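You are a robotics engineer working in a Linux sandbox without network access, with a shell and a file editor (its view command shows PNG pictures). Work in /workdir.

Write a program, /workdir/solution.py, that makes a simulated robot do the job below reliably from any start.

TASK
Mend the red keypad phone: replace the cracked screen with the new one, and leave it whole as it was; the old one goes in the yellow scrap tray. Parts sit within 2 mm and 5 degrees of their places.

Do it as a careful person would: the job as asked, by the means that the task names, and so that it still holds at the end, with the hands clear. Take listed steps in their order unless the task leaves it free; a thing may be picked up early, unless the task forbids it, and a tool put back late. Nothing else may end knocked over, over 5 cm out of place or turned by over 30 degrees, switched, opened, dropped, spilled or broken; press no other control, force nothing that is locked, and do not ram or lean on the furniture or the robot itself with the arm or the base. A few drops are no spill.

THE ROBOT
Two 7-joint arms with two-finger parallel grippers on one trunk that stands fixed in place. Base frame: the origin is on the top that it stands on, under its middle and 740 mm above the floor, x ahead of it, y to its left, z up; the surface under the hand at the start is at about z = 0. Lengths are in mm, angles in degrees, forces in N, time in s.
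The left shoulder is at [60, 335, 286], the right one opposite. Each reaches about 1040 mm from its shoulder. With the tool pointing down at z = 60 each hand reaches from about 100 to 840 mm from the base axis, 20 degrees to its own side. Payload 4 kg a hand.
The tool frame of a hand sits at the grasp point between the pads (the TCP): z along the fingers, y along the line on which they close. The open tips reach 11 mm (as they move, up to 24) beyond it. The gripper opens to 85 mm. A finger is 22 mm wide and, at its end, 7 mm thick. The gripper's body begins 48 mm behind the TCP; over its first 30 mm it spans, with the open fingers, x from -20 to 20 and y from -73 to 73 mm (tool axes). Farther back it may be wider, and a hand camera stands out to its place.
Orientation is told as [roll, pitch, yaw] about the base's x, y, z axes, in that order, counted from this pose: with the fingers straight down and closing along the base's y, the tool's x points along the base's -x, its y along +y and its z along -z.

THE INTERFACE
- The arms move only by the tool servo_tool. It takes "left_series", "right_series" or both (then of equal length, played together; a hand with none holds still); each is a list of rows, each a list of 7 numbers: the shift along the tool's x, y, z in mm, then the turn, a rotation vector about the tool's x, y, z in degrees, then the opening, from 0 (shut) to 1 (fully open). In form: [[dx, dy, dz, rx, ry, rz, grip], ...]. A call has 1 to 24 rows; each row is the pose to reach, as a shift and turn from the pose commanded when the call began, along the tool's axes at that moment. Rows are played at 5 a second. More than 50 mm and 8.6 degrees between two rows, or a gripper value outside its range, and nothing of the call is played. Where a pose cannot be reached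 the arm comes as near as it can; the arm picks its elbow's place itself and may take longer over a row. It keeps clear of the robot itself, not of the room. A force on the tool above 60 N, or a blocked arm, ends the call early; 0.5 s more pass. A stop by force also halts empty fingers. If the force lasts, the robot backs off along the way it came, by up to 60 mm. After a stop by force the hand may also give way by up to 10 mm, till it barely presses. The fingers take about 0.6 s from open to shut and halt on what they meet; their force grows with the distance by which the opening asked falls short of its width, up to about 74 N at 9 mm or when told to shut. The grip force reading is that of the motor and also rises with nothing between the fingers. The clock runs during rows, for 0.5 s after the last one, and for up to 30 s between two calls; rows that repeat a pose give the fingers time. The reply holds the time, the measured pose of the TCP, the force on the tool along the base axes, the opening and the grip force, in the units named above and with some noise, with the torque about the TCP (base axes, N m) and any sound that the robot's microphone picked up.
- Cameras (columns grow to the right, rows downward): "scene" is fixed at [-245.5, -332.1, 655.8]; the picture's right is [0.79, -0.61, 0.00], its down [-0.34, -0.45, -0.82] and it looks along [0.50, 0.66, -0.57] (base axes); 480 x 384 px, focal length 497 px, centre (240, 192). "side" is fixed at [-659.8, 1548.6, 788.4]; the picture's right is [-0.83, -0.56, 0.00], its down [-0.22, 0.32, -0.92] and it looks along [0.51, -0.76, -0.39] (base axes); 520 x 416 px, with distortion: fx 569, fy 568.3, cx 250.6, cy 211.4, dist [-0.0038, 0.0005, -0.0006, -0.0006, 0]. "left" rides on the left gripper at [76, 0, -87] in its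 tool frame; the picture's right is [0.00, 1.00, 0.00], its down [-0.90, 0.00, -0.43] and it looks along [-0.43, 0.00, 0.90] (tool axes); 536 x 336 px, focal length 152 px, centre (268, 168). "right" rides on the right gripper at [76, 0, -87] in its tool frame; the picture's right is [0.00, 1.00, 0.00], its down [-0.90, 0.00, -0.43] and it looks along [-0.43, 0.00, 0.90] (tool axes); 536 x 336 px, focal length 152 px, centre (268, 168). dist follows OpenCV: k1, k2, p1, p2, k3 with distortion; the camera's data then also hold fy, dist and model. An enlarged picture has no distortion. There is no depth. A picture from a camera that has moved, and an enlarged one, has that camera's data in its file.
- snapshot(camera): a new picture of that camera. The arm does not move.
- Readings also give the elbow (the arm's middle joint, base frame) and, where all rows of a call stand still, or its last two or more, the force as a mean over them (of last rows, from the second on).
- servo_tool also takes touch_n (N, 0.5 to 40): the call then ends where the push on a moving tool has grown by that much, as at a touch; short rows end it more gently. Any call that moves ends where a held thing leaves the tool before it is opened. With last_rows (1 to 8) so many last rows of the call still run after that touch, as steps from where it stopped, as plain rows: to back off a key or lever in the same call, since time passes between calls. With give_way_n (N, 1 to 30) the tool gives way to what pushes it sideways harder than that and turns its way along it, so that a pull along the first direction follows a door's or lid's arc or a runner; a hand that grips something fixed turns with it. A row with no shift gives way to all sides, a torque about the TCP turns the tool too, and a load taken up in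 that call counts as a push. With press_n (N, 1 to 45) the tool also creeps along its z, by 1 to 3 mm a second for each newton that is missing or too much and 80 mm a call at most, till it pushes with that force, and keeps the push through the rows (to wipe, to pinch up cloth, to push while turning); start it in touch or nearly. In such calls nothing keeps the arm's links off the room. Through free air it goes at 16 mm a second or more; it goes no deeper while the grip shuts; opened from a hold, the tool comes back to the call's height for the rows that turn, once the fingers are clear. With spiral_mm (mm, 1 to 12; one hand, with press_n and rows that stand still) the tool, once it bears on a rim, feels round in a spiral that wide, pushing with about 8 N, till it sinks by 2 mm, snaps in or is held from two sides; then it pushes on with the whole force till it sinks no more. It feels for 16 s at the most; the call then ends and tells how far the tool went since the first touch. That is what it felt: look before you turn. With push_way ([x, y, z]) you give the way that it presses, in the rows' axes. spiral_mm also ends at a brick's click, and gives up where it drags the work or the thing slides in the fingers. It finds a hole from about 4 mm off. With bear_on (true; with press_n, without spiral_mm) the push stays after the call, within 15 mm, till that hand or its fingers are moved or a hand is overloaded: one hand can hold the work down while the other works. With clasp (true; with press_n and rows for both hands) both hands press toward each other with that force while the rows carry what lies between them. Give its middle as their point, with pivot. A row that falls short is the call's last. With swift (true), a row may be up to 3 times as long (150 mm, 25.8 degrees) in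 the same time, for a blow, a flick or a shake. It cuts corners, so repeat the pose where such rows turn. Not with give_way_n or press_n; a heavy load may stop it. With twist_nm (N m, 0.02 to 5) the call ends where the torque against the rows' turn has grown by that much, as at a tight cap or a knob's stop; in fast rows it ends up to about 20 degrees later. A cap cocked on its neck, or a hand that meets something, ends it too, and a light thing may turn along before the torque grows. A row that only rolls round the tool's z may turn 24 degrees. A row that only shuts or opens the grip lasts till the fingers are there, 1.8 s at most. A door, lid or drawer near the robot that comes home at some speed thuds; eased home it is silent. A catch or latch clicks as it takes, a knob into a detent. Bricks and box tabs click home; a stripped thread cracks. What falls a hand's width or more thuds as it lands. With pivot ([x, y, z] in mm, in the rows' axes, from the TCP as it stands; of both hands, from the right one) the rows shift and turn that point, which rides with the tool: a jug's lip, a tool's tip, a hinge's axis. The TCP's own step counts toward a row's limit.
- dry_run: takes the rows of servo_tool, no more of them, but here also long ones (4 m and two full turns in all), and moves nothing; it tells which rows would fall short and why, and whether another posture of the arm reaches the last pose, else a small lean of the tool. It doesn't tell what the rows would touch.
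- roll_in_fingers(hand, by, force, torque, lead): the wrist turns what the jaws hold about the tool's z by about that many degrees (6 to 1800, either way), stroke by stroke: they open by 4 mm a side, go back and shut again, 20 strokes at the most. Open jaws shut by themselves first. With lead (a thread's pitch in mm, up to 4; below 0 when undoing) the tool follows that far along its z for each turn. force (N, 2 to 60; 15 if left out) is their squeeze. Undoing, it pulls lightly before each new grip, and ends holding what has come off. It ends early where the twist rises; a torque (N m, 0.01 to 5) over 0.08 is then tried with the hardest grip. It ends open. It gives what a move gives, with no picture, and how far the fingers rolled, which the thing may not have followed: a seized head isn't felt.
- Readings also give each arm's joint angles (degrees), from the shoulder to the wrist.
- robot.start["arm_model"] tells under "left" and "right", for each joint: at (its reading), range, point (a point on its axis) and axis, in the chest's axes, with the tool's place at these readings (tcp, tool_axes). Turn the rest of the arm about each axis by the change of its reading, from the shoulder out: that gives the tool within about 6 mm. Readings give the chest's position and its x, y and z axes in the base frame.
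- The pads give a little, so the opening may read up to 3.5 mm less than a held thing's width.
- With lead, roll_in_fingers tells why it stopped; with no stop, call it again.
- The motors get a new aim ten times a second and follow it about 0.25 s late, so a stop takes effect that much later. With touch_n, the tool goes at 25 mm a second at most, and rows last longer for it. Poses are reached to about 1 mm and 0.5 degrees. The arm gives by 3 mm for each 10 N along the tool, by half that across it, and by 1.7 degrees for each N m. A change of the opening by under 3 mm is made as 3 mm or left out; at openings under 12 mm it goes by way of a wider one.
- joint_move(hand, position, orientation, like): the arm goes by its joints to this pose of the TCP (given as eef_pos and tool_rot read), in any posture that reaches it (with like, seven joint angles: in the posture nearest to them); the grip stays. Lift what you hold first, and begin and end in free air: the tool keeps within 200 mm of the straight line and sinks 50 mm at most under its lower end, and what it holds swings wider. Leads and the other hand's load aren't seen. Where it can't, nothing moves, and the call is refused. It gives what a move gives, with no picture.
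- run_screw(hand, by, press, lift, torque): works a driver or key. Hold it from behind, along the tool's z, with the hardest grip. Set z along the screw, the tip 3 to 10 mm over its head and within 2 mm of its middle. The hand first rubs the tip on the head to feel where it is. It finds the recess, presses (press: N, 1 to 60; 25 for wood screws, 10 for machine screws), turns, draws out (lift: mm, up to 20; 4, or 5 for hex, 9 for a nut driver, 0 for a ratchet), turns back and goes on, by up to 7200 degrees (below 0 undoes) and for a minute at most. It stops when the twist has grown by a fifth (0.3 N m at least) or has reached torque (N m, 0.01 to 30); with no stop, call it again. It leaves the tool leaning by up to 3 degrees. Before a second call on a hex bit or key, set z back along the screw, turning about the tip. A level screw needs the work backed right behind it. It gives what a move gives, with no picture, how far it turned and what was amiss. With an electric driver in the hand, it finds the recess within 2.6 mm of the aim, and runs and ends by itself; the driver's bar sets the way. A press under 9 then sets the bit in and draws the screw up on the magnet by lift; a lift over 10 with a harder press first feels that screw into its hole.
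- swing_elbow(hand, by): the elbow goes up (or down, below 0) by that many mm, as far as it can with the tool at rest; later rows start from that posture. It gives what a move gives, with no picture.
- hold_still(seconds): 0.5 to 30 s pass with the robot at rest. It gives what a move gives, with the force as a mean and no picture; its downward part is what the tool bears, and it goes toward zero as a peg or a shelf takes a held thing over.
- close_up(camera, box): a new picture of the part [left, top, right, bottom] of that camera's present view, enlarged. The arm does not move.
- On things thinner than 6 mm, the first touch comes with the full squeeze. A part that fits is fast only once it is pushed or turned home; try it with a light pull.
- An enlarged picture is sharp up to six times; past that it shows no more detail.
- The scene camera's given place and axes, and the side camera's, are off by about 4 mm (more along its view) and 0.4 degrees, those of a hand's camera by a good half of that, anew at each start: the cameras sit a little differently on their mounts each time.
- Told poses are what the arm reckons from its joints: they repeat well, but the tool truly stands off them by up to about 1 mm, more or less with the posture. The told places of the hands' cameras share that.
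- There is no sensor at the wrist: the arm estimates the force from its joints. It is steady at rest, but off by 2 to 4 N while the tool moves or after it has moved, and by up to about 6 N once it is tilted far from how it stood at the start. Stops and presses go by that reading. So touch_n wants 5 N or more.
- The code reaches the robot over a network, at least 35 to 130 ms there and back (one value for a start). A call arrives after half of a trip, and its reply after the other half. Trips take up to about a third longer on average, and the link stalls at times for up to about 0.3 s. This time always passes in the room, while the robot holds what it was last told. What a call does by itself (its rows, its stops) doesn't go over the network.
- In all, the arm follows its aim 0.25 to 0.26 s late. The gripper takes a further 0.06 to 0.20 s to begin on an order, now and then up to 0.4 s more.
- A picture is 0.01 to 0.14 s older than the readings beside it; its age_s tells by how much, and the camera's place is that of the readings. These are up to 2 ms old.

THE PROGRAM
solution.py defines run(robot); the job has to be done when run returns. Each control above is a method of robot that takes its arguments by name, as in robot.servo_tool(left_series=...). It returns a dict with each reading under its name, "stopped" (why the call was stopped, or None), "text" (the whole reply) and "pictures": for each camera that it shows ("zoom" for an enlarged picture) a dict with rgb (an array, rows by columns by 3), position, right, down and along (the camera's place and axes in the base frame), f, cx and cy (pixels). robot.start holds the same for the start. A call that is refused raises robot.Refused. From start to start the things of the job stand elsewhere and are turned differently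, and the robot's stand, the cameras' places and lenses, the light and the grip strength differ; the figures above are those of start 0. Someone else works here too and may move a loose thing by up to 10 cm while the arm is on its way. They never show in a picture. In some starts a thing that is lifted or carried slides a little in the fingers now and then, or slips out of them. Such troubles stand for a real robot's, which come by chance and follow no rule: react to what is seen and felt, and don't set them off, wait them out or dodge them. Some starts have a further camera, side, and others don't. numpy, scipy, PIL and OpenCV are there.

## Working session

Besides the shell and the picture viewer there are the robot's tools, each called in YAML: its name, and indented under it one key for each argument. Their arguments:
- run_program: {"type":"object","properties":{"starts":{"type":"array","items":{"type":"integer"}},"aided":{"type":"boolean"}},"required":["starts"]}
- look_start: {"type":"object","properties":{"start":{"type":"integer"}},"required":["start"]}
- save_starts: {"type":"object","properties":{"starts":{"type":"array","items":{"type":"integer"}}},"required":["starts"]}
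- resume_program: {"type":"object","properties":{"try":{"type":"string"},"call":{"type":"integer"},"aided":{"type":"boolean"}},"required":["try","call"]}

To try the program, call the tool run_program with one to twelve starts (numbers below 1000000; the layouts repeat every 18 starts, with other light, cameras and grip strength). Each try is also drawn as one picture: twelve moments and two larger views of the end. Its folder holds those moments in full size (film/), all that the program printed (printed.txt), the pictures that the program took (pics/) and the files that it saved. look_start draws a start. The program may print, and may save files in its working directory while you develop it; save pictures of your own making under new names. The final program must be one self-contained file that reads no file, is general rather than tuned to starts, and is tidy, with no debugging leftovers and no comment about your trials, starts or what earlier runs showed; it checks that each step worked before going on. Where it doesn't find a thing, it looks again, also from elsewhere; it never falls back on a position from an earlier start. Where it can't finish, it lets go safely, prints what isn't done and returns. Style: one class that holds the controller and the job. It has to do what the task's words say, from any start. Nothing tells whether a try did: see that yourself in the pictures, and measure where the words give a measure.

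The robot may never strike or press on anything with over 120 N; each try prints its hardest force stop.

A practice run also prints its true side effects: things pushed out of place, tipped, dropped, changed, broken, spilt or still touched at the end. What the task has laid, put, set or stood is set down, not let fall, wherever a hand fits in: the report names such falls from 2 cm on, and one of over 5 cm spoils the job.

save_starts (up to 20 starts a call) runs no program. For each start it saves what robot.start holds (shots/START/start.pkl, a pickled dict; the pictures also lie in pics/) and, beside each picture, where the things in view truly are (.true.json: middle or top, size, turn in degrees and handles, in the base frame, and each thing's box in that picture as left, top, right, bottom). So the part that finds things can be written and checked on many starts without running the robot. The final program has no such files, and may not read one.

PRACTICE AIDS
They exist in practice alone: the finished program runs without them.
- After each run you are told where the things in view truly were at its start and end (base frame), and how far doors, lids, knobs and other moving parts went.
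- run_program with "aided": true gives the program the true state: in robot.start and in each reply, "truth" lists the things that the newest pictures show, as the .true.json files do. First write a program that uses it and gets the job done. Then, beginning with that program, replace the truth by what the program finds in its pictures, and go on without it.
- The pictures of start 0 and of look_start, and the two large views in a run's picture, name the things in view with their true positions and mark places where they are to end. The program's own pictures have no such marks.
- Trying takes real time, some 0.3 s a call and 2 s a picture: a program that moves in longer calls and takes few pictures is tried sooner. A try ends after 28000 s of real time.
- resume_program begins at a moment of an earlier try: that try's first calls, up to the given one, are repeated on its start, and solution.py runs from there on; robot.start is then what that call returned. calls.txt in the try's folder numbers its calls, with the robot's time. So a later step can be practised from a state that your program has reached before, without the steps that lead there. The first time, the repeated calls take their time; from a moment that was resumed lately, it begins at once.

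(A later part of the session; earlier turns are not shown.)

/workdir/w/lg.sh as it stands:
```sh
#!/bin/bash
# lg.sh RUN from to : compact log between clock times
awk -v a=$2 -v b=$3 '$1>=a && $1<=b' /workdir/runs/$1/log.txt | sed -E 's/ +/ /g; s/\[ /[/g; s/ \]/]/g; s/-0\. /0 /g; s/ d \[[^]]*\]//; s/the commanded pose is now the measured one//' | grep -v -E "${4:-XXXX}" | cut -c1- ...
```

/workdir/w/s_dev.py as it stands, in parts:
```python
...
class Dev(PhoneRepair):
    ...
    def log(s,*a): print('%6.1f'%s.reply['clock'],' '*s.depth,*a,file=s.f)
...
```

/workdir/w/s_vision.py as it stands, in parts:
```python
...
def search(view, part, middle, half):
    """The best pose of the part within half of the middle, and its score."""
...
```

run_program:
  starts: [18,19,20,21,22,23,24,25]
  aided: true

```text
start 18: the program ran to its end; ended at 416 s after 421 calls; force stops 0; side effects: none; picture: runs/063_start18/film.png
truly, at the start (base frame, mm): new screen middle [214.0, 168.0, 13.0], turned -98.0 degrees; red faceplate middle [175.0, 340.0, 19.0], turned -90.0 degrees; inner frame middle [175.0, 340.0, 24.0], turned -90.0 degrees; red battery cover middle [175.0, 340.0, 24.0], turned -90.0 degrees; yellow scrap tray top [80.0, 155.0, 4.0], turned -90.0 degrees; keypad phone leaflet middle [441.0, 221.0, 133.0], turned -83.0 degrees; ribbed rest middle [155.0, 540.0, 6.0], turned -90.0 degrees; screen rest middle [209.0, 169.0, 6.0], turned -98.0 degrees; yellow scrap tray middle [80.0, 155.0, 13.0], turned -90.0 degrees
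truly, at the end (base frame, mm): key mat middle [186.0, 317.0, 21.0], turned -64.0 degrees; new screen middle [214.0, 168.0, 13.0], turned -98.0 degrees; backing plate middle [164.0, 366.0, 23.0], turned -15.0 degrees; red faceplate middle [175.0, 340.0, 21.0], turned -65.0 degrees; keypad board middle [252.0, 563.0, 12.0], turned -90.0 degrees; inner frame middle [118.0, 552.0, 18.0], turned -90.0 degrees; red battery cover middle [51.0, 556.0, 19.0], turned -90.0 degrees; cracked screen middle [164.0, 363.0, 20.0], turned -64.0 degrees; yellow scrap tray top [80.0, 155.0, 4.0], turned -90.0 degrees; ribbed rest middle [155.0, 540.0, 6.0], turned -90.0 degrees; screen rest middle [209.0, 169.0, 6.0], turned -98.0 degrees; keypad phone leaflet middle [441.0, 221.0, 133.0], turned -83.0 degrees; yellow scrap tray middle [80.0, 155.0, 13.0], turned -90.0 degrees
Stopped: the plate could not be picked up. Not done: take the phone apart, bring the new screen, fit the new screen, scrap the cracked screen, fit the plate, fit the board, fit the frame, fit the cover, draw the hand back.
416.0 |cov@33 190,353,-11: F c- R4p |pla@145 176,372,21: F c- g(0.34, 57) !the held thing left th g(0.34, 57) !the held thing left th drag F !the held thing left th g(0.18, 57) !reach !reach !reach !reach drag !reach F !reach gNone tow F !reach gNone tow F !reach gNone tow F !reach gNone tow F !reach gNone tow F !reach gNone tow F !reach gNone tow F !reach gNone tow

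start 19: the program ran to its end; ended at 737 s after 555 calls; force stops 0; side effects: none; picture: runs/063_start19/film.png
truly, at the start (base frame, mm): new screen middle [310.0, 284.0, 13.0], turned -96.0 degrees; red faceplate middle [175.0, 340.0, 19.0], turned -90.0 degrees; inner frame middle [175.0, 340.0, 24.0], turned -90.0 degrees; red battery cover middle [175.0, 340.0, 24.0], turned -90.0 degrees; yellow scrap tray top [80.0, 155.0, 4.0], turned -90.0 degrees; keypad phone leaflet middle [486.0, 246.0, 133.0], turned -83.0 degrees; screen rest middle [305.0, 284.0, 6.0], turned -96.0 degrees; ribbed rest middle [155.0, 540.0, 6.0], turned -90.0 degrees; yellow scrap tray middle [80.0, 155.0, 13.0], turned -90.0 degrees
truly, at the end (base frame, mm): new screen middle [175.0, 366.0, 18.0], turned -90.0 degrees; red faceplate middle [175.0, 340.0, 19.0], turned -90.0 degrees; inner frame middle [175.0, 340.0, 24.0], turned -90.0 degrees; red battery cover middle [175.0, 340.0, 24.0], turned -90.0 degrees; cracked screen middle [76.0, 158.0, 6.0], turned -55.0 degrees; yellow scrap tray top [80.0, 155.0, 4.0], turned -90.0 degrees; ribbed rest middle [155.0, 540.0, 6.0], turned -90.0 degrees; yellow scrap tray middle [80.0, 155.0, 13.0], turned -90.0 degrees; screen rest middle [305.0, 284.0, 6.0], turned -96.0 degrees; keypad phone leaflet middle [486.0, 246.0, 133.0], turned -83.0 degrees
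Done: the phone is whole with its new screen, and the cracked one is in the scrap tray.
737.4 R4p |fra@100 189,450,-21: F c- |cra@198 194,495,-5: F c- F |new@256 267,438,-6: F c- |pla@371 185,469,-18: F c- g(-0.34, 57) !the held thing left th F c- g(-0.18, 57) |boa@488 220,514,-13: F c- p25 |fra@571 191,420,-8: F c- p34 |cov@660 191,362,-20: F c- p14

start 20: the program ran to its end; ended at 500 s after 406 calls; force stops 0; side effects: none; picture: runs/063_start20/film.png
truly, at the start (base frame, mm): new screen middle [213.0, 168.0, 13.0], turned -90.0 degrees; red faceplate middle [175.0, 340.0, 19.0], turned -90.0 degrees; inner frame middle [175.0, 340.0, 24.0], turned -90.0 degrees; red battery cover middle [175.0, 340.0, 24.0], turned -90.0 degrees; yellow scrap tray top [80.0, 155.0, 4.0], turned -90.0 degrees; keypad phone leaflet middle [472.0, 265.0, 133.0], turned -95.0 degrees; screen rest middle [208.0, 168.0, 6.0], turned -90.0 degrees; ribbed rest middle [155.0, 540.0, 6.0], turned -90.0 degrees; yellow scrap tray middle [80.0, 155.0, 13.0], turned -90.0 degrees
truly, at the end (base frame, mm): new screen middle [175.0, 366.0, 18.0], turned -90.0 degrees; red faceplate middle [175.0, 340.0, 19.0], turned -90.0 degrees; inner frame middle [175.0, 340.0, 24.0], turned -90.0 degrees; red battery cover middle [175.0, 340.0, 24.0], turned -90.0 degrees; cracked screen middle [78.0, 159.0, 6.0], turned -56.0 degrees; yellow scrap tray top [85.0, 157.0, 4.0], turned -90.0 degrees; screen rest middle [204.0, 167.0, 6.0], turned -90.0 degrees; ribbed rest middle [155.0, 540.0, 6.0], turned -90.0 degrees; yellow scrap tray middle [85.0, 157.0, 13.0], turned -90.0 degrees; keypad phone leaflet middle [472.0, 265.0, 133.0], turned -95.0 degrees
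Done: the phone is whole with its new screen, and the cracked one is in the scrap tray.
499.8 |cov@38 63,549,20: F c- R4p |fra@86 189,408,-2: F c- F |new@233 253,278,-20: F c- g(0.18, 57) |cra@314 208,162,15: F c- p23 p22 p18

start 21: the program ran to its end; ended at 420 s after 338 calls; force stops 0; side effects: none; picture: runs/063_start21/film.png
truly, at the start (base frame, mm): new screen middle [268.0, 199.0, 13.0], turned -69.0 degrees; red faceplate middle [175.0, 340.0, 19.0], turned -90.0 degrees; inner frame middle [175.0, 340.0, 24.0], turned -90.0 degrees; red battery cover middle [175.0, 340.0, 24.0], turned -90.0 degrees; yellow scrap tray top [80.0, 155.0, 4.0], turned -90.0 degrees; keypad phone leaflet middle [479.0, 214.0, 133.0], turned -93.0 degrees; screen rest middle [263.0, 197.0, 6.0], turned -69.0 degrees; ribbed rest middle [155.0, 540.0, 6.0], turned -90.0 degrees; yellow scrap tray middle [80.0, 155.0, 13.0], turned -90.0 degrees
truly, at the end (base frame, mm): key mat middle [175.0, 315.0, 19.0], turned -90.0 degrees; new screen middle [175.0, 366.0, 18.0], turned -90.0 degrees; backing plate middle [187.0, 592.0, 12.0], turned -90.0 degrees; keypad battery middle [119.0, 532.0, 23.0], turned -90.0 degrees; red faceplate middle [175.0, 340.0, 19.0], turned -90.0 degrees; keypad board middle [253.0, 562.0, 12.0], turned -90.0 degrees; inner frame middle [119.0, 551.0, 18.0], turned -90.0 degrees; red battery cover middle [53.0, 555.0, 19.0], turned -90.0 degrees; cracked screen middle [191.0, 524.0, 13.0], turned -101.0 degrees; yellow scrap tray top [80.0, 155.0, 4.0], turned -90.0 degrees; ribbed rest middle [155.0, 540.0, 6.0], turned -90.0 degrees; screen rest middle [263.0, 197.0, 6.0], turned -69.0 degrees; yellow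 scrap tray middle [80.0, 155.0, 13.0], turned -90.0 degrees; keypad phone leaflet middle [479.0, 214.0, 133.0], turned -93.0 degrees
Stopped: the cracked screen was not seen clearly. Not done: scrap the cracked screen, fit the plate, fit the board, fit the frame, fit the cover, draw the hand back.
419.5 |cov@44 70,548,-19: F c- R5p |fra@93 173,472,-0: F c- |pla@176 195,513,3: F c- F |new@277 179,371,-11: F c- g(0.34, 57) |new@299 178,424,-12: F c- g(-0.34, 57) |cra@368 188,525,-14: F c- !reach !reach !reach F !reach !reach F !reach !reach F

start 22: the program ran to its end; ended at 690 s after 564 calls; force stops 0; side effects: none; picture: runs/063_start22/film.png
truly, at the start (base frame, mm): new screen middle [213.0, 136.0, 13.0], turned -84.0 degrees; red faceplate middle [175.0, 340.0, 19.0], turned -90.0 degrees; inner frame middle [175.0, 340.0, 24.0], turned -90.0 degrees; red battery cover middle [175.0, 340.0, 24.0], turned -90.0 degrees; keypad phone leaflet middle [453.0, 222.0, 133.0], turned -90.0 degrees; ribbed rest middle [155.0, 540.0, 6.0], turned -90.0 degrees; screen rest middle [208.0, 135.0, 6.0], turned -84.0 degrees
truly, at the end (base frame, mm): new screen middle [175.0, 366.0, 18.0], turned -90.0 degrees; red faceplate middle [175.0, 340.0, 19.0], turned -90.0 degrees; inner frame middle [175.0, 340.0, 24.0], turned -90.0 degrees; red battery cover middle [175.0, 340.0, 24.0], turned -90.0 degrees; cracked screen middle [76.0, 158.0, 6.0], turned -55.0 degrees; yellow scrap tray top [80.0, 155.0, 4.0], turned -90.0 degrees; screen rest middle [208.0, 135.0, 6.0], turned -84.0 degrees; ribbed rest middle [155.0, 540.0, 6.0], turned -90.0 degrees; keypad phone leaflet middle [453.0, 222.0, 133.0], turned -90.0 degrees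; yellow scrap tray middle [80.0, 155.0, 13.0], turned -90.0 degrees
Done: the phone is whole with its new screen, and the cracked one is in the scrap tray.
689.6 |cov@34 192,439,7: F c- R3p |boa@110 203,478,4: F c- g(-0.18, 57) |pla@160 189,583,3: F c- g(0.18, 57) F !the held thing left th |new@229 253,194,15: F c- |cra@327 260,253,-13: F c- |pla@382 177,484,21: F c- |boa@444 211,495,11: F c- p15 |fra@518 184,367,8: F c- p22 |cov@597 113,486,11: F c- p17

start 23: the program ran to its end; ended at 518 s after 410 calls; force stops 0; side effects: none; picture: runs/063_start23/film.png
truly, at the start (base frame, mm): new screen middle [267.0, 202.0, 13.0], turned -111.0 degrees; red faceplate middle [175.0, 340.0, 19.0], turned -90.0 degrees; inner frame middle [175.0, 340.0, 24.0], turned -90.0 degrees; red battery cover middle [175.0, 340.0, 24.0], turned -90.0 degrees; yellow scrap tray top [80.0, 155.0, 4.0], turned -90.0 degrees; screen rest middle [262.0, 204.0, 6.0], turned -111.0 degrees; keypad phone leaflet middle [461.0, 362.0, 133.0], turned -100.0 degrees; yellow scrap tray middle [80.0, 155.0, 13.0], turned -90.0 degrees; ribbed rest middle [155.0, 540.0, 6.0], turned -90.0 degrees
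truly, at the end (base frame, mm): new screen middle [175.0, 366.0, 18.0], turned -90.0 degrees; inner frame middle [175.0, 340.0, 24.0], turned -90.0 degrees; red battery cover middle [175.0, 340.0, 24.0], turned -90.0 degrees; cracked screen middle [76.0, 160.0, 6.0], turned -55.0 degrees; yellow scrap tray top [80.0, 155.0, 4.0], turned -90.0 degrees; ribbed rest middle [155.0, 540.0, 6.0], turned -90.0 degrees; screen rest middle [262.0, 204.0, 6.0], turned -111.0 degrees; yellow scrap tray middle [80.0, 155.0, 13.0], turned -90.0 degrees; keypad phone leaflet middle [461.0, 362.0, 133.0], turned -100.0 degrees
Done: the phone is whole with its new screen, and the cracked one is in the scrap tray.
518.2 |cov@43 57,547,11: F c- R4p |fra@92 181,344,18: F c- g(0.18, 57) |boa@148 205,500,-14: F c- g(-0.34, 57) |pla@192 177,384,-8: F c- g(0.34, 57) |cra@240 186,436,-14: F c- g(0, 38) F p24 p25 p22

start 24: the program ran to its end; ended at 489 s after 281 calls; force stops 0; side effects: none; picture: runs/063_start24/film.png
truly, at the start (base frame, mm): new screen middle [254.0, 165.0, 13.0], turned -61.0 degrees; red faceplate middle [175.0, 340.0, 19.0], turned -90.0 degrees; inner frame middle [175.0, 340.0, 24.0], turned -90.0 degrees; red battery cover middle [175.0, 340.0, 24.0], turned -90.0 degrees; yellow scrap tray top [80.0, 155.0, 4.0], turned -90.0 degrees; keypad phone leaflet middle [492.0, 263.0, 133.0], turned -90.0 degrees; screen rest middle [249.0, 163.0, 6.0], turned -61.0 degrees; yellow scrap tray middle [80.0, 155.0, 13.0], turned -90.0 degrees; ribbed rest middle [155.0, 540.0, 6.0], turned -90.0 degrees
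truly, at the end (base frame, mm): key mat middle [173.0, 318.0, 22.0], turned -90.0 degrees; new screen middle [254.0, 165.0, 13.0], turned -61.0 degrees; keypad battery middle [118.0, 532.0, 23.0], turned -90.0 degrees; red faceplate middle [172.0, 343.0, 22.0], turned -90.0 degrees; keypad board middle [253.0, 561.0, 12.0], turned -90.0 degrees; inner frame middle [118.0, 551.0, 18.0], turned -90.0 degrees; red battery cover middle [51.0, 556.0, 19.0], turned -90.0 degrees; yellow scrap tray top [80.0, 155.0, 4.0], turned -90.0 degrees; ribbed rest middle [155.0, 540.0, 6.0], turned -90.0 degrees; keypad phone leaflet middle [492.0, 263.0, 133.0], turned -90.0 degrees; screen rest middle [249.0, 163.0, 6.0], turned -61.0 degrees; yellow scrap tray middle [80.0, 155.0, 13.0], turned -90.0 degrees
Stopped: the cracked screen was not seen clearly. Not done: take the phone apart, bring the new screen, fit the new screen, scrap the cracked screen, fit the plate, fit the board, fit the frame, fit the cover, draw the hand back.
488.6 |cov@37 183,437,-21: F c- R4p |fra@87 186,360,21: F c- |pla@163 180,374,15: F c- g(0.34, 57) g(0.18, 57) !reach !reach F !reach !reach F !reach !reach F

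start 25: the program ran to its end; ended at 614 s after 502 calls; force stops 0; side effects: none; picture: runs/063_start25/film.png
truly, at the start (base frame, mm): new screen middle [282.0, 146.0, 13.0], turned -70.0 degrees; red faceplate middle [175.0, 340.0, 19.0], turned -90.0 degrees; inner frame middle [175.0, 340.0, 24.0], turned -90.0 degrees; red battery cover middle [175.0, 340.0, 24.0], turned -90.0 degrees; yellow scrap tray top [80.0, 155.0, 4.0], turned -90.0 degrees; keypad phone leaflet middle [467.0, 283.0, 133.0], turned -86.0 degrees; screen rest middle [277.0, 144.0, 6.0], turned -70.0 degrees; ribbed rest middle [155.0, 540.0, 6.0], turned -90.0 degrees
truly, at the end (base frame, mm): new screen middle [175.0, 366.0, 18.0], turned -90.0 degrees; red faceplate middle [175.0, 340.0, 19.0], turned -90.0 degrees; inner frame middle [175.0, 340.0, 24.0], turned -90.0 degrees; red battery cover middle [175.0, 340.0, 24.0], turned -90.0 degrees; cracked screen middle [77.0, 158.0, 6.0], turned -55.0 degrees; yellow scrap tray top [80.0, 155.0, 4.0], turned -90.0 degrees; screen rest middle [277.0, 143.0, 6.0], turned -69.0 degrees; ribbed rest middle [155.0, 540.0, 6.0], turned -90.0 degrees; yellow scrap tray middle [80.0, 155.0, 13.0], turned -90.0 degrees; keypad phone leaflet middle [467.0, 283.0, 133.0], turned -86.0 degrees
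Done: the phone is whole with its new screen, and the cracked one is in the scrap tray.
614.4 R6p |fra@70 172,442,13: F c- |boa@118 219,496,-9: F c- g(-0.34, 57) |pla@165 176,439,-13: F c- g(-0.18, 57) F |new@234 271,182,16: F c- g(0.34, 57) |new@286 185,373,-12: F c- g(0.34, 57) |pla@385 175,496,18: F c- g(0, 24) p24 |fra@490 193,402,-18: F c- p34- p40 p8
```

```bash
cd /workdir/w; ./lg.sh 063_start21 355 420 'settle' | head -50; echo; ./lg.sh 063_start24 155 260 'choose_grip left|> reach_down' | head -70
```

```text
 357.8 measure #60 cracked screen [186.33 539.18 14.33] r[0. 0. 0.05] free 1.00 dz -0.0 true [187.0, 540.0, 13.0] 0.0 0 w 43.5
 357.8 > choose_grip right cracked screen ..
 357.8 < choose_grip (0, 57)
 357.8 > reach_down right cracked screen .. 0
 363.1 touch 5.7 False [-0.2 -0.2 -5.8] [0. 0. 0.]
 363.1 < reach_down True
 365.6 measure #61 cracked screen [184.74 539.27 23.17] r[0.2 0.32 0.26] free 0.90 dz 0.2 true [186.0, 539.0, 21.0] 0.0 0 w 34.0
 365.6 < pick True
 365.6 > carry [215.11 155.39 31.93] r[0. 0. 20.01]
 368.2 ** |cra@368 188,525,-14:
 373.4 > find right cracked screen ..
 374.9 < found #62 [189.91 522.79 18.74] r[0. 0. -10.48] true [191.0, 524.0, 13.0] -11.0 0
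 374.9 < carry False
 374.9 > in_tray cracked screen
 378.4 measure #63 cracked screen [190.09 523.37 14.33] r[0. 0. -10.63] free 1.00 dz 0.0 true [191.0, 524.0, 13.0] -11.0 0 w 44.5
 379.3 measure #64 cracked screen [189.34 524.1 14.34] r[0. 0. -10.56] free 1.00 dz 0.9 true [191.0, 524.0, 13.0] -11.0 0 w 44.5
 379.3 < in_tray False
 380.8 !! right ['right hand out of reach, approached as far as the arm can: row 1 (row 1: the arm would meet the other arm; short by 20.0 mm and 0.0 degrees)'] [188.8 51
 385.9 > find_tray
 385.9 < True [78.61 165.88 25.] r[0. 0. -90.]
 385.9 > pick right cracked screen
 391.7 !! right ['right hand out of reach, approached as far as the arm can: row 17 (row 17: the arm would meet the other arm; short by 5.0 mm and 0.0 degrees)'] [191.3 5
 394.5 !! right ['right hand out of reach, approached as far as the arm can: row 3 (row 3: the arm would meet the other arm; short by 6.0 mm and 0.0 degrees)'] [192.5 513
 395.4 measure #67 cracked screen None free 0.00 dz 0.0 d None true [191.0, 524.0, 13.0] -11.0 0 w 44.9
 395.4 > find right cracked screen ..
 397.5 < found #68 [189.6 522.76 18.65] r[0. 0. -10.46] true [191.0, 524.0, 13.0] -11.0 0
 401.6 measure #69 cracked screen [189.71 524.22 14.34] r[0. 0. -10.6] free 1.00 dz 1.1 true [191.0, 524.0, 13.0] -11.0 0 w 44.9
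 402.5 !! right ['right hand out of reach, approached as far as the arm can: row 1 (row 1: the arm would meet the other arm; short by 4.0 mm and 0.0 degrees)'] [188. 512.
 404.7 !! right ['right hand out of reach, approached as far as the arm can: row 3 (row 3: the arm would meet the other arm; short by 5.0 mm and 0.0 degrees)'] [192.6 514
 405.8 measure #70 cracked screen None free 0.00 dz 0.0 d None true [191.0, 524.0, 13.0] -11.0 0 w 44.9
 405.8 > find right cracked screen ..
 407.9 < found #71 [189.66 523.12 18.85] r[0. 0. -10.44] true [191.0, 524.0, 13.0] -11.0 0
 411.5 !! right ['right hand out of reach, approached as far as the arm can: row 5 (row 5: the arm would meet the other arm; short by 7.0 mm and 0.0 degrees)'] [187.8 510
 414.0 !! right ['right hand out of reach, approached as far as the arm can: row 3 (row 3: the arm would meet the other arm; short by 4.0 mm and 0.0 degrees)'] [191.4 512
 415.0 measure #72 cracked screen None free 0.00 dz 0.0 d None true [191.0, 524.0, 13.0] -11.0 0 w 44.9
 415.0 > find right cracked screen ..
 417.2 < found #73 [189.58 522.98 18.69] r[0. 0. -10.3] true [191.0, 524.0, 13.0] -11.0 0

 158.0 settle [0.04 0.5 -0.06] [-0.1 0. 0.07] 2s
 158.0 < reach_down True
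 160.4 measure #27 plate [175.94 365.59 29.31] r[0.1 -0.06 -0.34] free 0.98 dz 0.4 true [175.0, 366.0, 28.0] 0.0 0 w 34.0
 160.4 < pick True
 160.4 > carry [186.46 591.76 12.93] r[0. 0. -0.33]
 163.1 ** |pla@163 180,374,15:
 168.2 > find left plate ..
 170.0 < found #28 [179.46 375.83 27.18] r[6.04 -2.05 13.8] true [179.0, 374.0, 23.0] 14.0 5
 170.0 < carry False
 170.0 > pick left plate
 173.9 measure #29 plate [179.27 374.28 24.23] r[7.15 -2.05 13.67] free 0.98 dz 0.0 true [179.0, 374.0, 23.0] 14.0 5 w 43.9
 173.9 < choose_grip (0.34, 57)
 173.9 > tap left [179.27 374.28 24.23] r[7.15 -2.05 13.67]
 177.6 touch 9.0 True [0.1 0.4 -4.1] [0.08 0.09 0.03]
 178.5 < tap -0.43275809422165423
 187.9 settle [-0.16 0.03 0.07] [-0.13 0.07 -0.32] 9s
 187.9 < reach_down True
 191.5 measure #30 plate [183.26 374.18 23.84] r[4.74 -4.96 9.64] free 1.00 dz 0.0 true [183.0, 374.0, 23.0] 10.0 5 w 43.9
 191.5 < choose_grip (0.18, 57)
 194.1 settle [0.15 -0.46 -0.28] [0.25 -0.19 -0.01] 2s
 196.5 touch 9.7 True [0. -0.4 -7.3] [-0.31 0.12 0.16]
 196.5 < reach_down True
 197.7 ~ ['heard: pop']
 199.1 measure #31 plate [183.87 375.36 32.23] r[4.78 -5.02 10.51] free 0.90 dz -0.5 true [183.0, 375.0, 31.0] 11.0 9 w 34.0
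 199.1 < pick False
 199.1 > carry [186.46 591.76 12.93] r[0. 0. -0.33]
 204.0 < carry True
 204.0 > put_down 11.331562130450266
 206.2 touch 13.9 True [0. 0.1 -6.5] [0. 0.06 -0.08]
 209.3 measure #32 plate [186.35 592.12 12.93] r[0. 0 -0.51] free 0.91 dz -0.4 true [186.0, 592.0, 12.0] 0.0 0 w 42.8
 212.2 measure #33 cracked screen None free 0.00 dz -0.0 d None w 42.8
 212.2 > lay_out left cracked screen
 212.2 > pick left cracked screen
 213.6 measure #34 cracked screen None free 0.00 dz 0.1 d None w 42.8
 213.6 > find left cracked screen ..
 254.8 !! left ["left hand out of reach, approached as far as the arm can: row 5 (row 5: the arm would meet the robot's body; short by 14.0 mm and 0.0 degrees)"] [142.5 3
```

```bash
cd /workdir/w; ./lg.sh 063_start18 140 260 'choose_grip left|> reach_down|settle' | head -60; cat vw.py | head -30; cat mont.py | head
```

```text
 140.2 < reach_down True
 142.7 measure #24 plate [175.84 366.17 28.44] r[0 0 0.2] free 1.00 dz 1.3 true [176.0, 365.0, 28.0] 0.0 0 w 34.1
 142.7 < pick True
 142.7 > carry [185.54 593.58 12.23] r[0. 0. 0.]
 145.1 ** |pla@145 176,372,21:
 150.8 > find left plate ..
 152.6 < found #25 [176.77 374.47 25.9] r[0. 0. 22.86] true [176.0, 372.0, 22.0] 22.0 4
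 152.6 < carry False
 152.6 > pick left plate
 156.8 measure #26 plate [175.97 373.23 23.96] r[4.66 2.19 22.76] free 0.97 dz -0.0 true [176.0, 372.0, 22.0] 22.0 4 w 44.4
 156.8 < choose_grip (0.34, 57)
 156.8 > tap left [175.97 373.23 23.96] r[4.66 2.19 22.76]
 160.0 touch 9.0 True [0.1 0.1 -5.] [0. 0. 0.]
 160.8 < tap -1.205208683360219
 163.2 < reach_down True
 165.0 !! left stopped in row 1 (left hand): the held thing left the tool;  [] [163.3 394.3 48.1] goal [167.45 394.75 46.78]
 167.7 measure #27 plate [176.93 372.29 23.77] r[5.3 1.36 21.59] free 0.99 dz -0.0 true [177.0, 372.0, 22.0] 21.0 4 w 44.4
 167.7 < choose_grip (0.34, 57)
 167.7 > tap left [176.93 372.29 23.77] r[5.3 1.36 21.59]
 171.0 touch 9.0 True [-0.2 0.6 -4.9] [0.09 0.04 -0.]
 171.7 < tap -0.9916835376209292
 174.2 < reach_down True
 176.6 !! left stopped in row 2 (left hand): the held thing left the tool;  [] [168.8 393.4 64.5] goal [168.69 393.66 64.83]
 177.4 measure #28 plate [176.99 371.8 23.8] r[5.36 1.33 21.5] free 1.00 dz -0.0 true [177.0, 371.0, 22.0] 21.0 4 w 44.0
 177.4 > drag left plate
 182.0 touch 20.0 True [0. 0.3 -14.9] [0. 0. 0.]
 187.0 measure #29 plate None free 0.29 dz -0.6 d None true [175.0, 367.0, 21.0] 27.0 3 w 44.4
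 187.0 > find left plate ..
 189.5 < found #30 [174.87 368.08 23.77] r[0. 0. 27.24] true [175.0, 367.0, 21.0] 27.0 3
 193.4 measure #31 plate [174.45 367.32 21.04] r[0 0. 27.53] free 1.00 dz 1.9 true [175.0, 367.0, 21.0] 27.0 3 w 44.4
 193.4 < choose_grip (0, 57)
 193.4 > tap left [174.45 367.32 21.04] r[0 0. 27.53]
 196.6 touch 9.0 True [0.3 0.1 -3.2] [0.09 0.05 -0.]
 197.3 < tap 0.6928963904564256
 202.1 < reach_down True
 204.7 !! left stopped in row 2 (left hand): the held thing left the tool;  [] [169.3 376.2 61.5] goal [169.31 376.94 61.41]
 205.4 measure #32 plate [177.09 368.12 21.04] r[0 0 33.94] free 1.00 dz 1.1 true [177.0, 367.0, 21.0] 33.0 0 w 44.4
 205.4 < choose_grip (0.18, 57)
 205.4 > tap left [177.09 368.12 21.04] r[0 0 33.94]
 207.0 !! left ["left hand out of reach, approached as far as the arm can: row 3 (row 3: the arm would meet the robot's body; short by 4.0 mm and 2.0 degrees)"] [170.5 37
 208.7 touch 9.0 False [0. 0.3 -9.3] [0. 0. -0.1]
 209.5 < tap 1.3958804263190956
 216.6 < reach_down True
 219.8 !! left ["left hand out of reach, approached as far as the arm can: row 1 (row 1: the arm would meet the robot's body; short by 3.0 mm and 0.0 degrees)"] [169.3 38
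 219.8 measure #33 plate [177.53 368.77 21.03] r[0 0 37.33] free 0.99 dz 1.0 true [178.0, 368.0, 21.0] 37.0 0 w 44.4
 219.8 > drag left plate
 220.9 !! left ['left hand out of reach, approached as far as the arm can: row 2 (row 2: joint 4 at its end (1 is at the shoulder); short by 4.0 mm and 3.0 degrees)'] [16
 224.4 touch 20.0 True [-0.1 -0.9 -17.] [-0.04 0.05 -0.08]
 225.3 !! left ["left hand out of reach, approached as far as the arm can: row 2 (row 2: the arm would meet the robot's body; short by 1.0 mm and 0.0 degrees)"] [169.3 37
 227.3 !! left ['left hand out of reach, approached as far as the arm can: row 2 (row 2: joint 4 at its end (1 is at the shoulder); short by 23.0 mm and 3.0 degrees)'] [1
 227.3 measure #34 plate None free 0.18 dz 1.0 d None true [178.0, 367.0, 21.0] 37.0 0 w 44.4
 227.3 > find left plate ..
 230.2 < found #35 [177.8 368.78 22.92] r[0. 0. 37.61] true [178.0, 367.0, 21.0] 37.0 0
 234.8 !! left ["left hand out of reach, approached as far as the arm can: row 9 (row 9: the arm would meet the robot's body; short by 2.0 mm and 4.0 degrees)"] [172.4 37
 234.8 measure #36 plate [177.46 368. 21.03] r[0. 0 37.54] free 1.00 dz 0.9 true [178.0, 367.0, 21.0] 37.0 0 w 44.4
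 234.8 > tow left plate
 243.9 ~ ['heard: pop']
 250.8 measure #37 plate None free 0.10 dz 5.7 d None true [177.0, 369.0, 22.0] 39.0 0 w 43.6
 250.8 > find left plate ..
 253.8 < found #38 [177.15 372.23 25.] r[0. 0. 39.57] true [177.0, 369.0, 22.0] 39.0 0
import sys,pickle; sys.path.insert(0,'/workdir/w')
from ev import *
exec(open('/workdir/w/s_job.py').read())
def views(run):
    S=pickle.load(open(f'/workdir/runs/{run}/views.pkl','rb'))
    for s in S:
        v=s['v']; v['rgb']=cv2.imdecode(v['rgb'],1); v['root']=np.sqrt(v['rgb'].astype(np.float32)/255)
    return S
if __name__=='__main__':
    S=views(sys.argv[1]); ims=[]
    for i in map(int,sys.argv[4:]):
        s=S[i]; im=draw(s['v'],PARTS[s['name']].edges,s['T'] if s['T'] is not None else s['guess']) if 'name' in s else s['v']['rgb'].copy()
        cv2.putText(im,f"{i} {s.get('name','')} {'NONE' if s.get('T',0) is None else ''}",(2,14),0,.5,(255,0,255)); ims.append(im)
    grid(ims,int(sys.argv[2]),float(sys.argv[3]))
import sys
from PIL import Image, ImageDraw
def mont(files, out, cols=2, scale=1.0, label=True):
    ims=[Image.open(f).convert('RGB') for f in files]
    ims=[i.resize((int(i.width*scale),int(i.height*scale)),Image.LANCZOS) for i in ims]
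    w=max(i.width for i in ims);h=max(i.height for i in ims)
    rows=(len(ims)+cols-1)//cols
    M=Image.new('RGB',(w*cols,h*rows))
    for k,i in enumerate(ims):
        if label: ImageDraw.Draw(i).text((2,2),'/'.join(files[k].split('/')[-3:]).replace('/pics','').replace('runs/',''),fill=(255,0,255))
```

```bash
cd /workdir/w; python3 vw.py 063_start18 2 1.0 23 26 31 33; ls -t *.png | head -1; grep -n "def grid" -A8 ev.py
```

```text
a.png
```

View /workdir/w/a.png

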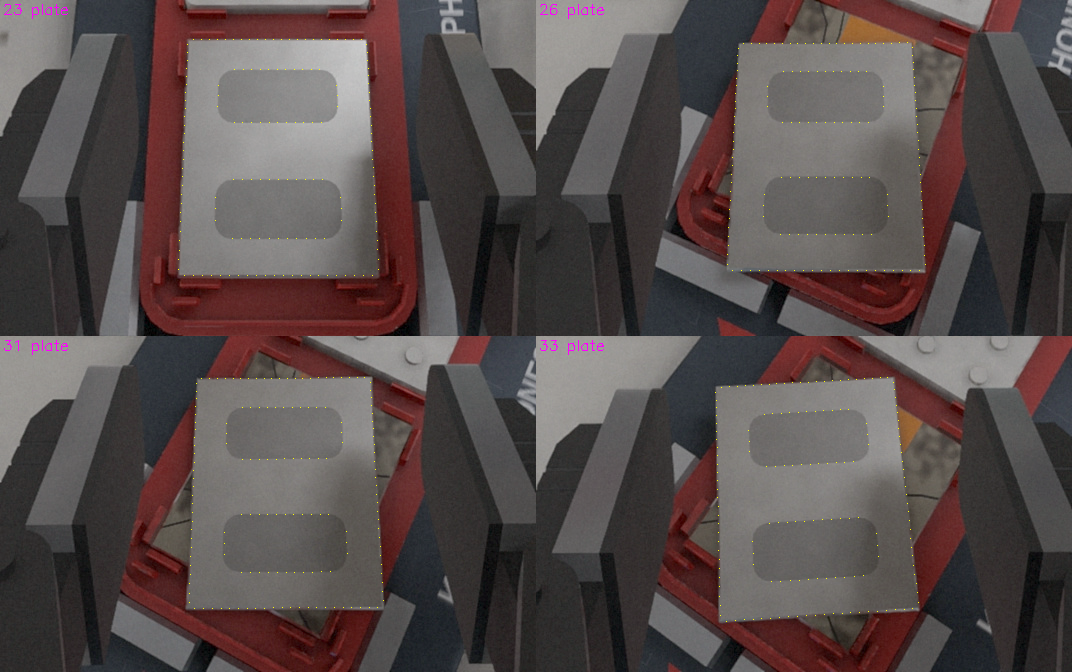

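```bash
cd /workdir/w; python3 - <<'E'
import glob,re
for f in sorted(glob.glob('/workdir/runs/0[3-6]*/log.txt')):
    L=open(f).read().split('\n')
    if any('** |' in l for l in L): continue
    for i,l in enumerate(L):
        if 'held thing left' in l:
            prev=[x for x in L[:i] if re.search(r'> (carry|pick|insert|put_down|rock|lift)',x)][-1]
            nxt=[x for x in L[i:] if ' measure #' in x and 'None' not in x][:1]
            s=re.sub(r' +',' ',nxt[0]).split(' free')[0] if nxt else ''
            print(f.split('/')[-2],prev.split()[2],re.sub(r' +',' ',l.split('[]')[1]).split('goal')[0],s.split('measure')[-1])
E
```

```text
030_start1 pick  [223.5 571.3 36.5]   #89 plate [226.56 558.49 12.4 ] r[ 0. -0. -10.78]
030_start15 put_down  [ 50.9 554. 52.7]   #10 cover [ 47.19 549.08 28.3 ] r[ 0. 0. -0.04]
030_start15 pick  [178.6 376. 46.1]   #76 plate [174.53 365.43 22.45] r[ 3.11 0.15 -0.14]
030_start15 pick  [176.2 376. 45.7]   #78 plate [174.41 365.74 22.46] r[3.1 0.16 0.17]
030_start16 pick  [202.2 489.1 39.2]   #21 plate [190.68 467.03 11.08] r[21.4 0.98 -0.4 ]
030_start2 pick  [ 37.4 555.5 47. ]   #9 cover [ 47.7 548.06 28.36] r[ 0.23 -3.47 -4.4 ]
030_start2 pick  [ 66.9 579.5 49.5]   #14 cover [ 67.14 550.14 30.26] r[ -0. 0. -11.22]
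030_start2 pick  [ 64.3 540.6 48.8]   #15 cover [ 70.43 550.32 30.25] r[ -0. 0. -10.21]
042_start14 put_down  [177.1 375.2 47.5]  
042_start14 put_down  [168.1 350.8 46.7]  
042_start16 put_down  [174.1 373.8 51.8]  
042_start16 put_down  [174.4 390.6 48.3]  
042_start16 put_down  [167. 349.9 46.9]  
042_start16 put_down  [166.9 350.1 46.9]  
042_start16 put_down  [182.2 350.6 47.2]  
042_start7 put_down  [173.8 373.5 52.3]  
044_start0 put_down  [179.4 391.9 42.4]  
044_start0 put_down  [170.2 392.5 42.3]  
044_start0 put_down  [179.1 390.7 42.2]  
044_start0 put_down  [170.8 390.2 42.2]  
044_start14 put_down  [181.4 394.8 41.6]  
044_start14 put_down  [170.6 394.7 41.7]  
044_start14 put_down  [177.6 391.5 43.6]  
044_start14 put_down  [180.7 392.7 41. ]  
044_start14 put_down  [171.9 392.8 41. ]  
044_start5 put_down  [179.9 393.4 42.2]  
044_start5 put_down  [170.1 393.4 42.2]  
044_start5 put_down  [179.6 391.9 42.1]  
044_start5 put_down  [167.6 392.5 42.4]  
045_start0 pick  [175.2 375.6 61.5]   #21 plate [175.17 365.27 21.33] r[ 0. -0. 0.29]
045_start14 carry  [160.4 474. 68.9]   #81 cover [154.16 472.87 21.58] r[10.87 -2.09 -3.27]
048_start19 carry  [174.3 444.1 55.2]   #23 plate [175.49 431.12 5.79] r[-14.54 0.65 -5.02]
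048_start19 carry  [176.9 490.7 47.3]   #51 plate [179.3 498.66 12.44] r[-0. -0. 0.49]
048_start26 pick  [184.5 597.9 36.3]   #45 plate [190.46 585.86 12.52] r[ 0. 0. -1.43]
048_start27 carry  [174.8 422.8 55.1]   #51 plate [176.21 439.01 4.87] r[-10.6 0.01 0.04]
048_start28 carry  [171.6 459.1 69.8]   #8 cover [152.5 428.52 27.71] r[-10.08 -3.75 20.3 ]
048_start28 carry  [216.6 516.9 41.9]   #21 board [216.51 493.12 12.31] r[0. 0. 0.92]
049_start32 carry  [174.3 422.3 55. ]   #18 board [149.5 415.77 15.33] r[-17.93 -5.74 36.72]
049_start37 carry  [256.6 326. 34.1]   #46 cracked screen [258.89 358.43 3.4 ] r[ 0. -0. 8.8]
049_start38 insert  [175. 377.4 46.6]   #38 new screen [174.84 366.53 19.72] r[ 0. 0. -0.15]
049_start38 carry  [258. 277.6 31. ]   #48 cracked screen [268.66 297.37 3.4 ] r[-0. -0. 23.9]
052_start1002 pick  [185.4 596.6 36.7]   #48 plate [191.08 583.85 13.53] r[ 0. 0. -0.95]
052_start1002 pick  [195.1 594.6 36.6]   #55 plate [199.74 581.41 13.53] r[ 0. 0. -6.75]
052_start1002 pick  [199.8 593.5 36.4]   #57 plate [203.77 580.16 13.53] r[ 0. 0. -6.96]
052_start1002 pick  [203.8 592.5 36.4]   #62 plate [207.32 577.97 13.52] r[ 0. 0. -10.22]
052_start1002 pick  [207.7 589.9 36.4]   #64 plate [210.43 576.82 13.52] r[ 0. 0. -12.33]Traceback (most recent call last):
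  File "<stdin>", line 7, in <module>
IndexError: list index out of range
```

```bash
cd /workdir/w; for r in 062_start44 062_start51 062_start53; do echo == $r; grep -A8 -B1 "held thing left" ../runs/$r/log.txt | grep -E "carry \[|held thing|measure" | sed -E 's/ +/ /g; s/stopped in row//; s/\(.*tool;//; s/ d \[.*//' | cut -c1-140; done
```

```text
== 062_start44
 238.7 > carry [215.47 155.2 31.33] r[ 0. 0. 20.28]
 246.1 !! right  8  the commanded pose is now the measured one [] [244.3 194.6 41.1] goal [218.28 144.3 41.58]
 253.4 measure #44 cracked screen [244.45 221.55 5.28] r[-6.48 -2.18 5.03] free 0.92 dz -0.0
== 062_start51
 128.7 > carry [187.38 589.04 12.13] r[0. 0. 0.]
 132.6 !! left  17  the commanded pose is now the measured one [] [186.1 550.9 41.5] goal [187.37 599.36 41. ]
 139.5 measure #26 plate [194.79 520.3 12.14] r[-0. 0. -5.68] free 0.97 dz 0.7
 264.1 > carry [216.15 154.92 31.53] r[ 0. 0. 20.2]
 272.2 !! right  11  the commanded pose is now the measured one [] [229.5 163.1 41.7] goal [218.88 144.2 41.52]
 280.7 measure #50 cracked screen [240.89 190.78 11.61] r[ 4.6 15.66 26.71] free 0.94 dz 0.0
== 062_start53
 320.9 > carry [176.45 340.43 30.83] r[0. 0. 0.25]
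 322.8 !! left  7  the commanded pose is now the measured one [] [152. 503.2 43.1] goal [176.26 345.41 55.79]
 330.0 measure #57 frame [149.43 512.31 24.85] r[-0. 0. 4.74] free 0.95 dz 1.2
 403.4 > carry [176.45 340.43 31.83] r[0. 0. 0.25]
 405.1 !! left  6  the commanded pose is now the measured one [] [ 93.7 531.6 50.5] goal [176.41 350.93 70.48]
 411.5 measure #68 cover [ 93.18 530.31 25.85] r[0. 0. 2.39] free 0.95 dz 1.0
```

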